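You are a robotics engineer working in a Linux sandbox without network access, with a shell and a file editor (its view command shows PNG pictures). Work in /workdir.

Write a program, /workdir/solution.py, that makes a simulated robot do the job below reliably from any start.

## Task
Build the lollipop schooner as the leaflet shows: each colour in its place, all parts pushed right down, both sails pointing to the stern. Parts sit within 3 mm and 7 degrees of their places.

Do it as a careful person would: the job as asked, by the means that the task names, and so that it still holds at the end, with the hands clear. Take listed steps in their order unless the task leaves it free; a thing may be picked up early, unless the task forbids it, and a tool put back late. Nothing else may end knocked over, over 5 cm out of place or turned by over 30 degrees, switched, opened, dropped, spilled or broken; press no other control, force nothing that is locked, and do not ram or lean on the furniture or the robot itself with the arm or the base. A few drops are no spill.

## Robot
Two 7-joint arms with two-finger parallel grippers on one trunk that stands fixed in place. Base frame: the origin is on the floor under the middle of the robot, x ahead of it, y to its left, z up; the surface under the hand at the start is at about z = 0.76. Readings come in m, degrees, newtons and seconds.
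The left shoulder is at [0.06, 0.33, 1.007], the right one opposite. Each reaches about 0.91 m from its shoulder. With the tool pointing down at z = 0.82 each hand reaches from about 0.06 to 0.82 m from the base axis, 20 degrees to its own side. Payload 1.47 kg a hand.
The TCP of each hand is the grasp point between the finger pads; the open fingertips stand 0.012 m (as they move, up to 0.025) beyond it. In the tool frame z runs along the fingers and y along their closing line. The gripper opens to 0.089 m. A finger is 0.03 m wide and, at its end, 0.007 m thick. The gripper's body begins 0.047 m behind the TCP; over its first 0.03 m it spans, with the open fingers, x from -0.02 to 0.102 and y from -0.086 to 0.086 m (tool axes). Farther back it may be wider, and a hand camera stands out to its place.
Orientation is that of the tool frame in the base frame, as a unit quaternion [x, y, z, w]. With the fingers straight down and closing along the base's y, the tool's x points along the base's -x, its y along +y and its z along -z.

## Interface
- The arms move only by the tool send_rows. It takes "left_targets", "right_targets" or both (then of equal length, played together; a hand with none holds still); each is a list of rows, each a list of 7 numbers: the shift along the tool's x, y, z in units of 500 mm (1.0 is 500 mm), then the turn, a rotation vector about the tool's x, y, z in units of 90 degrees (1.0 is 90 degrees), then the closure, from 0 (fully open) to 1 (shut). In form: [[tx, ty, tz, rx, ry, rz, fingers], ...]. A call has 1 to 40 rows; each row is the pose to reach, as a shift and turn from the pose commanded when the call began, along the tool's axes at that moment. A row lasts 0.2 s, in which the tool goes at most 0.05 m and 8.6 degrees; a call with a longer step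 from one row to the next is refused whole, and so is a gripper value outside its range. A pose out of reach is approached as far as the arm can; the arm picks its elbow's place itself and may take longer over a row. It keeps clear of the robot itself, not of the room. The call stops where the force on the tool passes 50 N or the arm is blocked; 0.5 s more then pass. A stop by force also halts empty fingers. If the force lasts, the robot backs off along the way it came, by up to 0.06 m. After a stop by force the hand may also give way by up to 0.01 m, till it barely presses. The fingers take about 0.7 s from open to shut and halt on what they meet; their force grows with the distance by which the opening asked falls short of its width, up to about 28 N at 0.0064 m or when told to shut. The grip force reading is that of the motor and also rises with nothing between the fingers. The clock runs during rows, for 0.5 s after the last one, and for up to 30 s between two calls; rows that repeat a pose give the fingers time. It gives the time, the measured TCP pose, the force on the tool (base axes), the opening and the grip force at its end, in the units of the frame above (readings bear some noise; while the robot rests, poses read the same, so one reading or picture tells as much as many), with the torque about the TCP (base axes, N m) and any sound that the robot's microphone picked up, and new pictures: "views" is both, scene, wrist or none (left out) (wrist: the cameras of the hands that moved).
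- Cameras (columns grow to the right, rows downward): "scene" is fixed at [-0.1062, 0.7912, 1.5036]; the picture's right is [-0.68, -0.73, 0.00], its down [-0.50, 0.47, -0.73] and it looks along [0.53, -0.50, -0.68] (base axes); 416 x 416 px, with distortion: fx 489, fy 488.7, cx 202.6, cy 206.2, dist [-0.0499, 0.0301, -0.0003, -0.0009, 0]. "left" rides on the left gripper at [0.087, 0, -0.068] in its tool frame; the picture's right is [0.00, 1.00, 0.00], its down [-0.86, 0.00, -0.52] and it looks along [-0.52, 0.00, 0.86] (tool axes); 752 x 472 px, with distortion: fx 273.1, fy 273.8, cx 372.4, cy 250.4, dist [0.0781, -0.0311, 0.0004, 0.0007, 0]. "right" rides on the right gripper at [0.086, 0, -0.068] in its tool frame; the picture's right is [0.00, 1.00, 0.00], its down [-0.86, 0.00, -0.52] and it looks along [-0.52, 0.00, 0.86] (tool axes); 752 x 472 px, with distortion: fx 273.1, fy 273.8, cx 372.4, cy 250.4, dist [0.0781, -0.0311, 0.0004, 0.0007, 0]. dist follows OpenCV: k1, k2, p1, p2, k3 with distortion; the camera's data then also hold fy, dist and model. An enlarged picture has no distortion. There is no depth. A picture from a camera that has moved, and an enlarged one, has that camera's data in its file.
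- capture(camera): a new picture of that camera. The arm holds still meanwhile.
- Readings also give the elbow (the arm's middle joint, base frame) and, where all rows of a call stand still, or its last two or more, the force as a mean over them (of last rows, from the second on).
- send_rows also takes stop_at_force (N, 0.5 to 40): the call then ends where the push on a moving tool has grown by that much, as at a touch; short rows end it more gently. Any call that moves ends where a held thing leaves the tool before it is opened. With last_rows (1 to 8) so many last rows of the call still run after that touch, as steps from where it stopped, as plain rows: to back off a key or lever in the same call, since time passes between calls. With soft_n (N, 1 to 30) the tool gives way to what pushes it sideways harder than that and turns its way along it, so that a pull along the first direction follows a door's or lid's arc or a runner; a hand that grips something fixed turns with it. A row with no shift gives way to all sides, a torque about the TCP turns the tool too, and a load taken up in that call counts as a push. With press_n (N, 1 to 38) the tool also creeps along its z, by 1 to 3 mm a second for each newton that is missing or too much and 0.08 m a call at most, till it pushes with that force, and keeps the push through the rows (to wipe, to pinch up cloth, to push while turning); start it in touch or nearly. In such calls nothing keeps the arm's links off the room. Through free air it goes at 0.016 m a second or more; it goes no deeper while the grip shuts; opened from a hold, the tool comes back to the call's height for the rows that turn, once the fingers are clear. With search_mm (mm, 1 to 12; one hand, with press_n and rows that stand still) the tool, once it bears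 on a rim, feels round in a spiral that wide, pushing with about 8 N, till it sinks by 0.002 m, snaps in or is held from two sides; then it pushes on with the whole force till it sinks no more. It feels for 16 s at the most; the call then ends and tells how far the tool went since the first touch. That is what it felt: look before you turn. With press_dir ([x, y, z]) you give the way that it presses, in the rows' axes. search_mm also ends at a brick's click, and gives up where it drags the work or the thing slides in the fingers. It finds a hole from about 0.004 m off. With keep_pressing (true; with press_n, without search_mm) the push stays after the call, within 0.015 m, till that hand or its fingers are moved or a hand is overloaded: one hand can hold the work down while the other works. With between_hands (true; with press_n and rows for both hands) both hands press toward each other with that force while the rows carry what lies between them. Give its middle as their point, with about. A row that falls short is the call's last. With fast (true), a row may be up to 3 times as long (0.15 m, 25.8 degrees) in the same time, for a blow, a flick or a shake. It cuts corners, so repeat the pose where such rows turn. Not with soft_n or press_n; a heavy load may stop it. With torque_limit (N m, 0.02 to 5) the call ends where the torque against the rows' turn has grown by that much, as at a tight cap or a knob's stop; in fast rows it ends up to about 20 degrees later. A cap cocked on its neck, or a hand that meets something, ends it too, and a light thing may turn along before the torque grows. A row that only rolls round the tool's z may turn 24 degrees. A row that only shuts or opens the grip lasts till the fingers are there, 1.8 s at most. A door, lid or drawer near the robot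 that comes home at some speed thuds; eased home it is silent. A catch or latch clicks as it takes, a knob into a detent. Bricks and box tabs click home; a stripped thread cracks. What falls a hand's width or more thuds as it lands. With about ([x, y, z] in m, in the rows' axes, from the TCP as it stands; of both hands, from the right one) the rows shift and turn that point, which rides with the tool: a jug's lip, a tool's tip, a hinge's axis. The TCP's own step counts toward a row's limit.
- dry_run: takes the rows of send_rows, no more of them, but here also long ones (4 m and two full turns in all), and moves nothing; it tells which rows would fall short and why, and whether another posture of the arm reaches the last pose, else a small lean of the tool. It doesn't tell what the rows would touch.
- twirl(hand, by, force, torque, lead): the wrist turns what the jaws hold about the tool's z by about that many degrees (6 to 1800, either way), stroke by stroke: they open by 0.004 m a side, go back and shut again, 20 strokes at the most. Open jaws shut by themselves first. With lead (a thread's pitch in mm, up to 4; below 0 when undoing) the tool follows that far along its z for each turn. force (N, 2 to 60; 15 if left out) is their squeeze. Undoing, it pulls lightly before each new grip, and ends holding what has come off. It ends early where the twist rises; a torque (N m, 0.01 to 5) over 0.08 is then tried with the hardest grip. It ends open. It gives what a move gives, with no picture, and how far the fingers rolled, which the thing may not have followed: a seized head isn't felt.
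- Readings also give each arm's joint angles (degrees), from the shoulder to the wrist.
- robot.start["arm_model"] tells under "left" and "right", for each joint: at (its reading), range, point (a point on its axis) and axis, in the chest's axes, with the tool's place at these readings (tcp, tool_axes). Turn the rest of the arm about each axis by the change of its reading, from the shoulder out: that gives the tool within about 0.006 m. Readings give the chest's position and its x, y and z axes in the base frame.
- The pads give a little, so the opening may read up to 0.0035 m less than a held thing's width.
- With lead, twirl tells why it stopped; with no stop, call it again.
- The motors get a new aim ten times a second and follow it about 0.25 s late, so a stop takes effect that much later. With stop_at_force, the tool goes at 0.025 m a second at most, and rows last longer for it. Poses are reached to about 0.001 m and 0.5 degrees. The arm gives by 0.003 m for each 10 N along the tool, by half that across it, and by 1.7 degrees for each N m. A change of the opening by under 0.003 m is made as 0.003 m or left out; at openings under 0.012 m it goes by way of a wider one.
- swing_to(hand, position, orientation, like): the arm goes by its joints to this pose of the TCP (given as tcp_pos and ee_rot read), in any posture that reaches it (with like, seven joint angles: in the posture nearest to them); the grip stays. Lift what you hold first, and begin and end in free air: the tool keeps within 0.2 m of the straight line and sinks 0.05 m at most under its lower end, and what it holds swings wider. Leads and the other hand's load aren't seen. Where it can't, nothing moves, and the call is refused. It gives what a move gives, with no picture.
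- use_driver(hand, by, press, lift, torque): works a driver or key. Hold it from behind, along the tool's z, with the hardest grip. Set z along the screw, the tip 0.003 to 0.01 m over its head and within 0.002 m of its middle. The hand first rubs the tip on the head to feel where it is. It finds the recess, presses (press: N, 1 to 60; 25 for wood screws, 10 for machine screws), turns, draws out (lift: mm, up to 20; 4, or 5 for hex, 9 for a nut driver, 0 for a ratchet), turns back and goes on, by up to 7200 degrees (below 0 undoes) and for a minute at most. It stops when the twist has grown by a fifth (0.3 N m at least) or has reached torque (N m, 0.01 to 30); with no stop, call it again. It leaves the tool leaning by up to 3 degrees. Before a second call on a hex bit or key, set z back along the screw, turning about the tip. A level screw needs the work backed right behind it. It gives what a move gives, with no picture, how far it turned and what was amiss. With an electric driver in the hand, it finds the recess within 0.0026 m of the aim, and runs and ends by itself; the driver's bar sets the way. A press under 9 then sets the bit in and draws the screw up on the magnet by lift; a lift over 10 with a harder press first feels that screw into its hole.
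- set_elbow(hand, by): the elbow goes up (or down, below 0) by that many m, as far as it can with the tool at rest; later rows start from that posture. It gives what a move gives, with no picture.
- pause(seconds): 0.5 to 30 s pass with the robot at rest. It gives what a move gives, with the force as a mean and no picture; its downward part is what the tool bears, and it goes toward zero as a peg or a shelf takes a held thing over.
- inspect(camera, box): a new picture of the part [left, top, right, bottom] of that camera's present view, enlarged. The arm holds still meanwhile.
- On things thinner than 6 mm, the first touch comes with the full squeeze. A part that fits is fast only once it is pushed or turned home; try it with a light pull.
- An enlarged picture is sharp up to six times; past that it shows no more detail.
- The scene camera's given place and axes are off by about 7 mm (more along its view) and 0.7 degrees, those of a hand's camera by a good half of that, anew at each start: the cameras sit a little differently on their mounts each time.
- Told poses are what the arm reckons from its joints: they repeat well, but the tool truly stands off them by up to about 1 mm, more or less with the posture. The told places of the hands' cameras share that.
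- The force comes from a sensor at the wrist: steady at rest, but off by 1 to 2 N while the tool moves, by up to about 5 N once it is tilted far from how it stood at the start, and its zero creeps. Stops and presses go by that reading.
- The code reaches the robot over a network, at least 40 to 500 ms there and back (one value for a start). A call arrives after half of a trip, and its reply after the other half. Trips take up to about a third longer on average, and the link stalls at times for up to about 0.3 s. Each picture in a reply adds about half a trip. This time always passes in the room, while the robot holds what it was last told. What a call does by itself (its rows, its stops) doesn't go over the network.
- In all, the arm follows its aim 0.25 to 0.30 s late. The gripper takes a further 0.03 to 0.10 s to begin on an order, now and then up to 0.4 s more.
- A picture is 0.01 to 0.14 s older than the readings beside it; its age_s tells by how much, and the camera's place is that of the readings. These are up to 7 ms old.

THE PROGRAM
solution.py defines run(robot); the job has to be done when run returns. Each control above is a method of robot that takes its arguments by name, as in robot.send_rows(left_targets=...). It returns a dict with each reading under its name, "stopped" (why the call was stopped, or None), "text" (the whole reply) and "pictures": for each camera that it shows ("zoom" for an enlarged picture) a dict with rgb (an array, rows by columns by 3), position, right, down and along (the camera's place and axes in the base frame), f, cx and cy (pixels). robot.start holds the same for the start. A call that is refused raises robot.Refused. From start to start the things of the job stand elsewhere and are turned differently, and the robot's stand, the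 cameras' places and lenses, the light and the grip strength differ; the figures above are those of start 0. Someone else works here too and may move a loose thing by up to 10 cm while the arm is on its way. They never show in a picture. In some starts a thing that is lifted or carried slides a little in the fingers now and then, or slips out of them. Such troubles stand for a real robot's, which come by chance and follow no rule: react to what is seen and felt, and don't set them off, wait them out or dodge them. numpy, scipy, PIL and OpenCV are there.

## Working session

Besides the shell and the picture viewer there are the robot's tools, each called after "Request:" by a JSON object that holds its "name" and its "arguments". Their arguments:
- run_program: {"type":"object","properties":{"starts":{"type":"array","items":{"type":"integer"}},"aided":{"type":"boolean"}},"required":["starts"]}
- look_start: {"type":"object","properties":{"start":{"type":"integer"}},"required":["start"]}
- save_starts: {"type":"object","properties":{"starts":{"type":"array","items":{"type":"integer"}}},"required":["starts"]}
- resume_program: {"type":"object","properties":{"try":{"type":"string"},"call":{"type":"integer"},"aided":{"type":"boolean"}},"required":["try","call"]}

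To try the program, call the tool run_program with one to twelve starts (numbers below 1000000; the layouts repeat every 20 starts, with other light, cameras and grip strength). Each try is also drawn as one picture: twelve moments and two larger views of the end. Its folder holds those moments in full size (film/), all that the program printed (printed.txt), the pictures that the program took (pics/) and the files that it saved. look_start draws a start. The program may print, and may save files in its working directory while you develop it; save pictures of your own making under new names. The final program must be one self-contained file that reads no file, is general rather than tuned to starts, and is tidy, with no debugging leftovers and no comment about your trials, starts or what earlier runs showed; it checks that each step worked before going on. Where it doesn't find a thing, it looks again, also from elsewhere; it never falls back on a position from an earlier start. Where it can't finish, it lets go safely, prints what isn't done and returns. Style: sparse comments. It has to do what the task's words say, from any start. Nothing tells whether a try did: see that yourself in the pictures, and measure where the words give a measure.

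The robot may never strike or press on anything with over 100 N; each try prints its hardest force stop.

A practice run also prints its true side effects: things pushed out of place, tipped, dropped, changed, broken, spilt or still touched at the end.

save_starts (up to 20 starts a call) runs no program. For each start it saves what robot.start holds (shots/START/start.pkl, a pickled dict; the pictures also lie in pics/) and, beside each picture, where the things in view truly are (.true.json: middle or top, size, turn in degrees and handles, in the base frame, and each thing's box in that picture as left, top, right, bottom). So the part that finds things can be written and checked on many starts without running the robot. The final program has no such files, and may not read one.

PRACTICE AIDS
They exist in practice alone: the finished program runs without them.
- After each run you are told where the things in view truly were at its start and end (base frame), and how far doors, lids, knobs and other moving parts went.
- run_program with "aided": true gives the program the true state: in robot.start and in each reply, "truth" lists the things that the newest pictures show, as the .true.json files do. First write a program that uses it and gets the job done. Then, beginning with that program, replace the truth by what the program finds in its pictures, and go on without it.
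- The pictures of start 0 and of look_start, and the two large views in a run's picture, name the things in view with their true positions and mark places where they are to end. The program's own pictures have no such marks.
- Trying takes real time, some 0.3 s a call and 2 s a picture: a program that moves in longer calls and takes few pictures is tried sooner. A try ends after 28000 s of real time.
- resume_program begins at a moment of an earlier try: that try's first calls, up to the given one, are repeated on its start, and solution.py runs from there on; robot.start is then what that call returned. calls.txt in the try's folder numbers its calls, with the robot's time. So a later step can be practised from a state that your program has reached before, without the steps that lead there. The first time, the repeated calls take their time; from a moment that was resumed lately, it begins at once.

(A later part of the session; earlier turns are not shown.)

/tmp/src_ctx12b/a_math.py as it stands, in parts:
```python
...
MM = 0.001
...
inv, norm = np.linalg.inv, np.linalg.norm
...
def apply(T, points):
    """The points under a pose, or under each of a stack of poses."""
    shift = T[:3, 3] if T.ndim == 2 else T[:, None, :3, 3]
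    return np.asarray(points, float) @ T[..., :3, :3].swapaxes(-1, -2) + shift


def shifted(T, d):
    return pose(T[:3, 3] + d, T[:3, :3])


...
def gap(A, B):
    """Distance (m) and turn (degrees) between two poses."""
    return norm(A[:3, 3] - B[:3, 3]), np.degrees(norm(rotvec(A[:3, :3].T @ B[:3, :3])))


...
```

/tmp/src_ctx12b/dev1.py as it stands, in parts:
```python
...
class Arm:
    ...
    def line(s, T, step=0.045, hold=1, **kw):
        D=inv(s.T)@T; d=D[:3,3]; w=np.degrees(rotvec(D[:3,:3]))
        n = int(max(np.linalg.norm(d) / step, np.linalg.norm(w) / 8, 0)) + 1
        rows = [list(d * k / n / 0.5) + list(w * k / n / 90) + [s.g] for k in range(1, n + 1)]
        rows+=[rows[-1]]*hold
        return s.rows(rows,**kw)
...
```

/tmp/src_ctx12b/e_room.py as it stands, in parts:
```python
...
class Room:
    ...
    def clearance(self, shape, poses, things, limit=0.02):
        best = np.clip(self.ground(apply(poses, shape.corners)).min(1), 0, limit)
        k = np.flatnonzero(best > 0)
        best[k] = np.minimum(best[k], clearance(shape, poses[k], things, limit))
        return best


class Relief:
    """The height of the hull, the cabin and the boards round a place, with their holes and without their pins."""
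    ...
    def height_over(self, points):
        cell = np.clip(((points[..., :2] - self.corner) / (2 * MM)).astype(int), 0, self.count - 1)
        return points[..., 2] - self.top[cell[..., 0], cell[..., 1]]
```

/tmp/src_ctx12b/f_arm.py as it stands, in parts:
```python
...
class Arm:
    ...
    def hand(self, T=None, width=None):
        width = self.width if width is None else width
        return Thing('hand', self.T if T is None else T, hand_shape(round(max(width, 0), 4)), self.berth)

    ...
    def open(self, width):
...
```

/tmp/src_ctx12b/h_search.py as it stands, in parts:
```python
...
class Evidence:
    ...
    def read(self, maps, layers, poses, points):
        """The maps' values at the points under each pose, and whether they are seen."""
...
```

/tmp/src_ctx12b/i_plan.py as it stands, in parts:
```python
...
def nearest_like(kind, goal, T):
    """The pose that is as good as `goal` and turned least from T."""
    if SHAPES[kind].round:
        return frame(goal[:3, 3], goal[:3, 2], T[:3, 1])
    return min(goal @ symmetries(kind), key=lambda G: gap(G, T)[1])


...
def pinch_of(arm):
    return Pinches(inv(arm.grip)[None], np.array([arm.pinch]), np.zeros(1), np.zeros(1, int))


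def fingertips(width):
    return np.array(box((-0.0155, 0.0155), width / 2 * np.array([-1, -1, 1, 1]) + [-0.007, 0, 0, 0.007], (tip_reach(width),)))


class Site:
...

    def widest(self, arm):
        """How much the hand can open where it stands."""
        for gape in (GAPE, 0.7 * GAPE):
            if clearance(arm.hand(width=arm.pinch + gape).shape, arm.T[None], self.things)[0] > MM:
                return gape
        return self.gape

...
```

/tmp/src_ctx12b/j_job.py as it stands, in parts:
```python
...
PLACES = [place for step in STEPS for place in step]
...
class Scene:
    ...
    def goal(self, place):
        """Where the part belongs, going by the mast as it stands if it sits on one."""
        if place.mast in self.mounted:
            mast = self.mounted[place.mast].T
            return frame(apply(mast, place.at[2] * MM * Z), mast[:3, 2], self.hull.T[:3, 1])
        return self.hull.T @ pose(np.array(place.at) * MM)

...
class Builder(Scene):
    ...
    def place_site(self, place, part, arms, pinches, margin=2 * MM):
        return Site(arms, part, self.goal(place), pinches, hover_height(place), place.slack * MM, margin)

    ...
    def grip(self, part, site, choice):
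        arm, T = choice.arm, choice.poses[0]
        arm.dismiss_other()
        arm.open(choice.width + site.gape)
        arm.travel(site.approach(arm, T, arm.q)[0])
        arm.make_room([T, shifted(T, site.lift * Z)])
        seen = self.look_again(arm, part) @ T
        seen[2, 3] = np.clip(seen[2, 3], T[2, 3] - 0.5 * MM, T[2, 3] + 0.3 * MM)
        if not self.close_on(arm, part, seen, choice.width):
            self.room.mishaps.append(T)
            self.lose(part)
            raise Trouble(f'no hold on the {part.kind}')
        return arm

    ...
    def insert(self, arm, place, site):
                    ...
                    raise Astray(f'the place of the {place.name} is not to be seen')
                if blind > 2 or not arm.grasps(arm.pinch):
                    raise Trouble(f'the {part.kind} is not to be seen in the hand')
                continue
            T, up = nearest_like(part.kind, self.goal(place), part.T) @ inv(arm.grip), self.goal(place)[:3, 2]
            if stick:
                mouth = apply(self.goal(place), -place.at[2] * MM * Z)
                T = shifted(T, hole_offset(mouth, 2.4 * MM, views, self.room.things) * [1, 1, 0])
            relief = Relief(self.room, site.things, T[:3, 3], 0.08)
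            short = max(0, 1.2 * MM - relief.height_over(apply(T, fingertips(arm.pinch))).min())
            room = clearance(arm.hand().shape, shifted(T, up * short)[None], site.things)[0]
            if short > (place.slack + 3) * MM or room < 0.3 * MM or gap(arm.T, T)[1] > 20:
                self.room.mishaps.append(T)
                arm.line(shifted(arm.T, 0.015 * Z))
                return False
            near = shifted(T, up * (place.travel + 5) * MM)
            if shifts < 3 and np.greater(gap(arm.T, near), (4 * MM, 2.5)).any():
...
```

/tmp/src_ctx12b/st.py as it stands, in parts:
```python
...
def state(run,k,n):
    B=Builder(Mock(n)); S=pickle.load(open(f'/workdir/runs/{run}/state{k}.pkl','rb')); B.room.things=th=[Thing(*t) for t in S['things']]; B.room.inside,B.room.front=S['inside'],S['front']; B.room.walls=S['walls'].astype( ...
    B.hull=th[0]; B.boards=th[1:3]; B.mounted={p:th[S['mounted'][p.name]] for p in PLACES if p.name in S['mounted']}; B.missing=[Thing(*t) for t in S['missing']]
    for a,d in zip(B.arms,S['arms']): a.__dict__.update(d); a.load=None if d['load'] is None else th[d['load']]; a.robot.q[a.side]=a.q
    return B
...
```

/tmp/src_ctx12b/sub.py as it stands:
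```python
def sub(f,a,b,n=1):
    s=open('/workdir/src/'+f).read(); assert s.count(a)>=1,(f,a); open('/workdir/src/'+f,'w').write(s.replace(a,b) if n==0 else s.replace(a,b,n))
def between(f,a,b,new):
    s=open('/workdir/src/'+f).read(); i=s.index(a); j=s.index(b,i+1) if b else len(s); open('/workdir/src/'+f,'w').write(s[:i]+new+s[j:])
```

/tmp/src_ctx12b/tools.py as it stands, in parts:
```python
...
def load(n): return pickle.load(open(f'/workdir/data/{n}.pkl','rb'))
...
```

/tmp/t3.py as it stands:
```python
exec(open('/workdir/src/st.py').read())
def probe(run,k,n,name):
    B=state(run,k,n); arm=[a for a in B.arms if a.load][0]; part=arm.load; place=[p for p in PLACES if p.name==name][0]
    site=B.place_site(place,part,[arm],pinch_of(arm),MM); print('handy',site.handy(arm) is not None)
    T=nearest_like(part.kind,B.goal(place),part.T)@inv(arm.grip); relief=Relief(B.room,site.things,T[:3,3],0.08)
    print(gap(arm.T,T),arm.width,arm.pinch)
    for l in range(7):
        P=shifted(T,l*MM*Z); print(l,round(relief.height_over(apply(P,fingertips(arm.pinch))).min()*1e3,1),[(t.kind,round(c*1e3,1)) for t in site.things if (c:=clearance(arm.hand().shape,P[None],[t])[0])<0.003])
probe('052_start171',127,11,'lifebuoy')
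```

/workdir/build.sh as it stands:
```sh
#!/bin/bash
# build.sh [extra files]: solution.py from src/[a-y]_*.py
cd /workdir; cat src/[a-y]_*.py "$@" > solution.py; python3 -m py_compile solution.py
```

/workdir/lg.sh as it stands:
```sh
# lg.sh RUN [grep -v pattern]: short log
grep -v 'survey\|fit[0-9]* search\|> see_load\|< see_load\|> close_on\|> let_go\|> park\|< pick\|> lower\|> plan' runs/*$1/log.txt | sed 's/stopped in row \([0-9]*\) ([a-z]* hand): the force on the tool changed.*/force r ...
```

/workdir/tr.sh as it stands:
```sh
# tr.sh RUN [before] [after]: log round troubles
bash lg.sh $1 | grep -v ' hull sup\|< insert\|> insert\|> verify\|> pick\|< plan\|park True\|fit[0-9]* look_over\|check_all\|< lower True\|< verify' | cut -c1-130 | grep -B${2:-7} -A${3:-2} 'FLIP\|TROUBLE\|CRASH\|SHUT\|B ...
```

View /workdir/v/a.jpg

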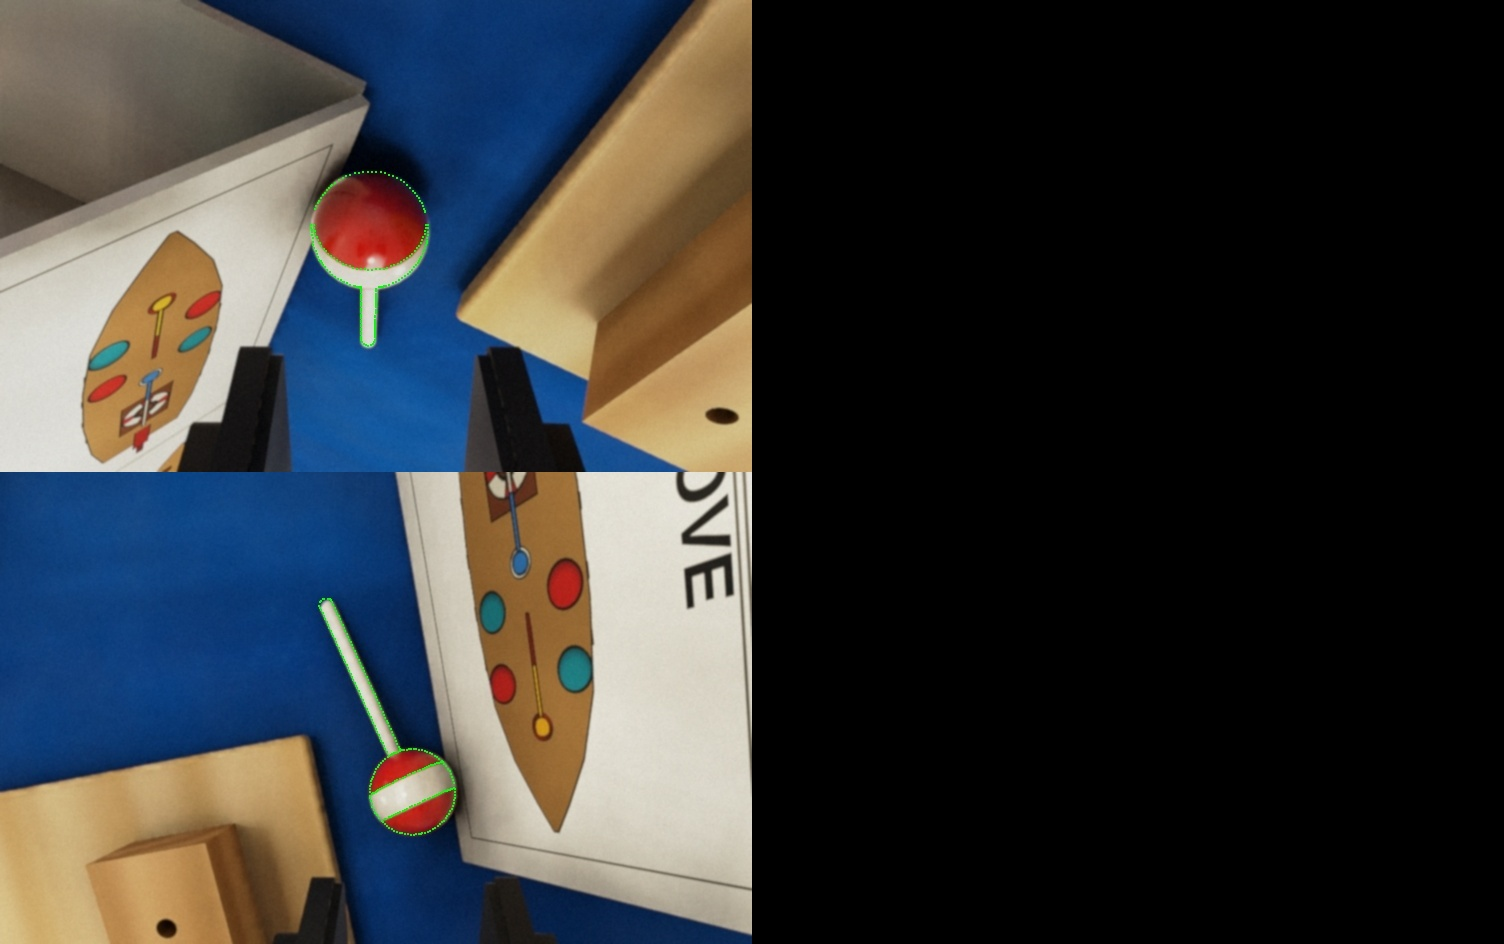

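```bash
cd /workdir; export OMP_NUM_THREADS=1 OPENBLAS_NUM_THREADS=1; python3 - <<'E'
exec(open('/workdir/src/sub.py').read())
between('j_job.py',"            relief = Relief(self.room, site.things, T[:3, 3], 0.08)","                self.room.mishaps.append(T)\n                arm.line(shifted(arm.T, 0.015","""            short = site.shortfall(arm, T)
            if short > (place.slack + 3) * MM or gap(arm.T, T)[1] > 20:
""")
sub('i_plan.py','''    def widest(self, arm):''','''    def shortfall(self, arm, T):
        """How far above the tool pose T the hand has to stop so as to touch nothing."""
        lifts = np.arange(0, 10, 0.25) * MM
        poses = np.array([shifted(T, lift * Z) for lift in lifts])
        over = Relief(self.room, self.things, T[:3, 3], 0.08).height_over(apply(poses, fingertips(arm.pinch))).min(1)
        return lifts[(over > 1.1 * MM) & (clearance(arm.hand().shape, poses, self.things) > 0.3 * MM)].min(initial=np.inf)

    def widest(self, arm):''')
E
./build.sh; cat >> /tmp/t3.py <<'E'
B=state('052_start171',127,11); arm=B.arms[1]; place=PLACES[2]; site=B.place_site(place,arm.load,[arm],pinch_of(arm),MM)
print(site.shortfall(arm,nearest_like('lifebuoy',B.goal(place),arm.load.T)@inv(arm.grip)))
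E
python3 /tmp/t3.py | tail -1; cat src/e_room.py src/g_find.py
```

```text
0.00175


# ---------------------------------------------------------------- the room

CELL, CORNER, GRID = 0.004, np.array([0.1, -0.75]), np.array([225, 450])
# This far behind its front, the clutter at the back may be this high right up to its sides.
SETBACKS, TOPS = np.array([0.02, 0.05, 0.09, 0.14]), np.array([0.09, 0.145, 0.215, 0.28])


def cell_of(points):
    return tuple(np.moveaxis(np.clip(((points[..., :2] - CORNER) / CELL).astype(int), 0, GRID - 1), -1, 0))


class Room:
    """The table, the things of the job and the clutter around them."""

    def __init__(self):
        self.table, self.front = 0.76, 0.0
        self.things, self.mishaps = [], []
        self.inside, self.walls = np.full(GRID, 0.15), np.full((*GRID, len(TOPS)), -1.0)

    def depth(self, points):
        """How far inside the clutter's outline the points lie."""
        return self.inside[cell_of(points)]

    def ground(self, points):
        """Distance from the table and from the clutter, which is taken to rise steeply from where it begins."""
        cell, height = cell_of(points), points[..., 2] - self.table
        inside = self.inside[cell]
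        slope = np.maximum((height - 0.02 - 2.5 * inside) / 2.7, height - TOPS[-1] - 4 * np.maximum(inside - 0.15, 0))
        return np.min([height, slope, np.maximum(-self.walls[cell], height[..., None] - TOPS).min(-1)], 0)

    def clearance(self, shape, poses, things, limit=0.02):
        best = np.clip(self.ground(apply(poses, shape.corners)).min(1), 0, limit)
        k = np.flatnonzero(best > 0)
        best[k] = np.minimum(best[k], clearance(shape, poses[k], things, limit))
        return best


class Relief:
    """The height of the hull, the cabin and the boards round a place, with their holes and without their pins."""

    def __init__(self, room, things, centre, radius):
        self.corner, self.count = centre[:2] - radius, int(radius / MM)
        eye, z = np.r_[centre[:2], 8.0], np.full((self.count,) * 2, room.table)
        rays = unit(np.dstack([self.corner + 2 * MM * (np.indices(z.shape).transpose(1, 2, 0) + 0.5), z]) - eye).reshape(-1, 3)
        far, colour = (room.table - eye[2]) / rays[:, 2], np.zeros(len(rays), int)
        for thing in (t for t in things if t.kind in (*SEATS, 'cabin')):
            thing.cast(eye, rays, far, colour)
        top = cv2.morphologyEx((eye[2] + far * rays[:, 2]).reshape(z.shape), cv2.MORPH_OPEN, np.ones((7, 7)))
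        holes = cv2.dilate((colour == DARK).reshape(z.shape).astype(np.uint8), np.ones((3, 3)))
        self.top = np.maximum(cv2.erode(top, np.ones((2, 2))) - 0.025 * holes, room.table)

    def height_over(self, points):
        cell = np.clip(((points[..., :2] - self.corner) / (2 * MM)).astype(int), 0, self.count - 1)
        return points[..., 2] - self.top[cell[..., 0], cell[..., 1]]


# ---------------------------------------------------------------- finding the hull, the boards and the clutter

def plan_points(z):
    xy = CORNER + CELL * (np.indices(GRID).transpose(1, 2, 0) + 0.5)
    return np.dstack([xy, np.full(GRID, z)])


def plan_colours(view, z, things=()):
    """How likely each colour is over the plan at height z; all zero where the view doesn't show it."""
    points = plan_points(z)
    seen = view.sees(points.reshape(-1, 3), things, 2).reshape(GRID)
    seen = cv2.erode(seen.astype(np.uint8), np.ones((3, 3)))
    return COLOURS[view.cells(sample(view.rgb, view.project(points)[0]))] * seen[..., None]


def front_edge(views, table):
    cloth = np.max([plan_colours(v, table)[..., [CLOTH, BLUE]].sum(2) for v in views], 0) > 0.5
    cloth = cv2.morphologyEx(cloth.astype(np.uint8), cv2.MORPH_OPEN, np.ones((3, 3)))
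    return CORNER[0] + CELL * np.median(cloth.argmax(0)[cloth.any(0)])


def match_outline(views, kind, z, front, taken):
    """The level pose at which the thing's wooden top best stands out from the cloth, and how well (0 to 1)."""
    colours = np.array([plan_colours(v, z) for v in views])
    colours = colours.sum(0) / np.maximum(colours.sum((0, 3)), 0.5)[..., None]
    wood, cloth = colours[..., [WOOD, BROWN]].sum(2), colours[..., [CLOTH, BLUE, NAVY]].sum(2)
    points = plan_points(z)
    wood[points[..., 0] < front - 0.015] = 0
    for thing in taken:
        wood[thing.distance(plan_points(thing.T[2, 3]), 0.01) < 0.004] = 0
    image = np.pad(wood - cloth, 50).astype(np.float32)
    corners, best = SHAPES[kind].pieces[0].corners, (-np.inf,)
    for degrees in range(0, 360 if kind == 'hull' else 180, 3):
        polygon = cv2.convexHull((apply(turn(Z, degrees), corners)[:, 1::-1] * 16 / CELL + 800).astype(np.int32))
        top = cv2.fillConvexPoly(np.zeros((101, 101), np.float32), polygon, 1, shift=4)
        rim, around = top - cv2.erode(top, np.ones((11, 11))), cv2.dilate(top, np.ones((9, 9))) - top
        template = 0.25 * top / top.sum() + 0.35 * rim / rim.sum() - 0.4 * around / around.sum()
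        _, score, _, (j, i) = cv2.minMaxLoc(cv2.matchTemplate(image, template, cv2.TM_CCORR))
        best = max(best, (score, i, j, degrees))
    score, i, j, degrees = best
    return pose(points[i, j]) @ turn(Z, degrees), score


def balance_colours(arm, views, things):
    """Sets the gains that give the wood its usual colour in this arm's pictures."""
    ratios = []
    for view in (v for v in views if v.arm is arm):
        uv = np.mgrid[3:view.size[0]:6, 3:view.size[1]:6].reshape(2, -1).T
        rgb = sample(view.rgb, uv[view.cast(view.rays(uv), things)[1] == WOOD]) + 1
        ratios += list((rgb / rgb[:, 1:2])[rgb.max(1) < 235])
    if len(ratios) > 100:
        arm.balance = (np.array([1.33, 1, 0.59]) / np.median(ratios, 0)).astype(np.float32)


def map_clutter(room, views):
    """Clutter is whatever covers the cloth, apart from the things of the job and specks."""
    def disc(radius):
        return cv2.getStructuringElement(cv2.MORPH_ELLIPSE, (2 * radius + 1,) * 2)

    def inside(mask):
        return CELL * (cv2.distanceTransform(mask, cv2.DIST_L2, 5) - cv2.distanceTransform(1 - mask, cv2.DIST_L2, 5))

    points = plan_points(room.table)
    free = np.max([plan_colours(v, room.table, room.things)[..., [CLOTH, BLUE]].sum(2) for v in views], 0) > 0.7
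    near = np.min([thing.distance(points + 0.004 * Z, 0.05) for thing in room.things], 0)
    free |= (near < 0.014) | (points[..., 0] < room.front + 0.02)
    free = cv2.morphologyEx(free.astype(np.uint8), cv2.MORPH_OPEN, disc(2))
    labels = cv2.connectedComponents(free, connectivity=4)[1]
    clutter = cv2.morphologyEx((labels != labels[0, 0]).astype(np.uint8), cv2.MORPH_OPEN, disc(5))
    behind = CELL * np.cumsum(clutter * (points[..., 0] > room.front + 0.27), 0)
    room.inside, room.walls = inside(clutter), np.dstack([inside(clutter * (behind > d)) for d in SETBACKS])
```

```bash
cd /workdir; for s in 162 164 170 163; do bash tr.sh 052_start$s 1 0 | grep -B1 TROUBLE | cut -c1-125; done; bash lg.sh 052_start163 | grep -c "> push"; for s in 162 163 164 167 169 170 171 174 176 177; do echo -n "$s: "; grep -c "insert False" runs/052_start$s/log.txt | tr '\n' ' '; grep -c "search_mm" runs/052_start$s/log.txt| tr '\n' ' '; grep -c "> adjust" runs/052_start$s/log.txt | tr '\n' ' '; grep -c "> free" runs/052_start$s/log.txt | tr '\n' ' '; grep -c "BACKOUT" runs/052_start$s/log.txt; done
```

```text
 388 689 fit59 look_again blue pennant sup 0.46/90 moved[1.6 0. 0.8] 1.5deg err[-0.3 -0.3 0.6] tilt 1/0
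 388 689 TROUBLE the blue pennant is not where it was
 253 518 fit39 look_again red lollipop sup 0.01/257 moved[-0.1 0.1 -0. ] 0.2deg err[ 48.5 -285.4 13.3] tilt 90/80
 253 518 TROUBLE the red lollipop is not where it was
 180 313 fit27 look_again red lollipop sup 0.08/260 moved[-0.6 -0.3 -0.1] 0.5deg err[ 89.4 -214.2 2.8] tilt 75/88
 180 313 TROUBLE the red lollipop is not where it was
 39 84 fit6 look_again rudder sup 0.01/202 moved[-0. -0.1 0. ] 0.1deg err[74.7 53.5 -0.2] tilt 83/84
 39 84 TROUBLE the rudder is not where it was
4
162: 0 1 0 3 0
163: 0 2 0 5 0
164: 0 1 0 1 0
167: 0 0 0 0 0
169: 0 1 0 0 0
170: 0 0 0 0 0
171: 5 1 0 1 0
174: 0 0 0 0 0
176: 0 0 0 1 0
177: 0 1 0 0 0
```

```bash
cd /workdir; ls; ./build.sh; awk 'length>130' solution.py; grep -n "DBG\|DEV" solution.py; wc solution.py; ls hook.py; cat chk.py; python3 -c "import solution"
```

```text
__pycache__
bb.sh
build.sh
chk.py
data
dd.sh
dp.sh
dr.sh
lg.sh
ll.py
ov.py
pics
pp.sh
runs
shots
solution.py
src
start0
tr.sh
v
  2508  16620 132307 solution.py
# chk.py < text: errors of the true end poses against the hull
import re,sys,numpy as np
P={'red rudder':[(-124,0,-11)],'white cabin':[(-57.5,0,17.5)],'small lifebuoy':[(-57.5,0,32)],'mast':[(0,0,71),(102,0,71)],'red lollipop':[(22,33,15),(70,-33,15)],'teal lollipop':[(70,33,15),(22,-33,15)],
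'white sail':[(-41.5,0,94)],'red sail':[(102-31.5,0,94)],'blue pennant':[(-16.5,0,160)],'yellow pennant':[(85.5,0,160)]}
for l in sys.stdin:
    it=[(n.strip(),np.array(eval(p))*1e3,float(a)) for n,p,a in re.findall(r'([a-z ]+) middle (\[[^\]]*\]), turned (-?[\d.]+)',l)]
    if not it: continue
    _,h,a=[i for i in it if i[0]=='boat hull'][0]; r=np.radians(a); R=np.array([[np.cos(r),-np.sin(r),0],[np.sin(r),np.cos(r),0],[0,0,1]]); o=h-R@[25,0,0]; o[2]=810
    s=[]
    for n,p,b in it:
        if n in P:
            d=min(((p-o)@R-q for q in P[n]),key=np.linalg.norm); k={'white cabin':180,'small lifebuoy':90}.get(n,360); t=0 if 'mast' in n or 'lolli' in n else (b-a+k/2)%k-k/2
            s.append(f"{n.split()[0][0]}{n.split()[-1][:3]} {d[0]:.1f},{d[1]:.1f}/{d[2]:.0f}/{t:.0f}")
    print(len(s),'; '.join(s))ls: cannot access 'hook.py': No such file or directory
```

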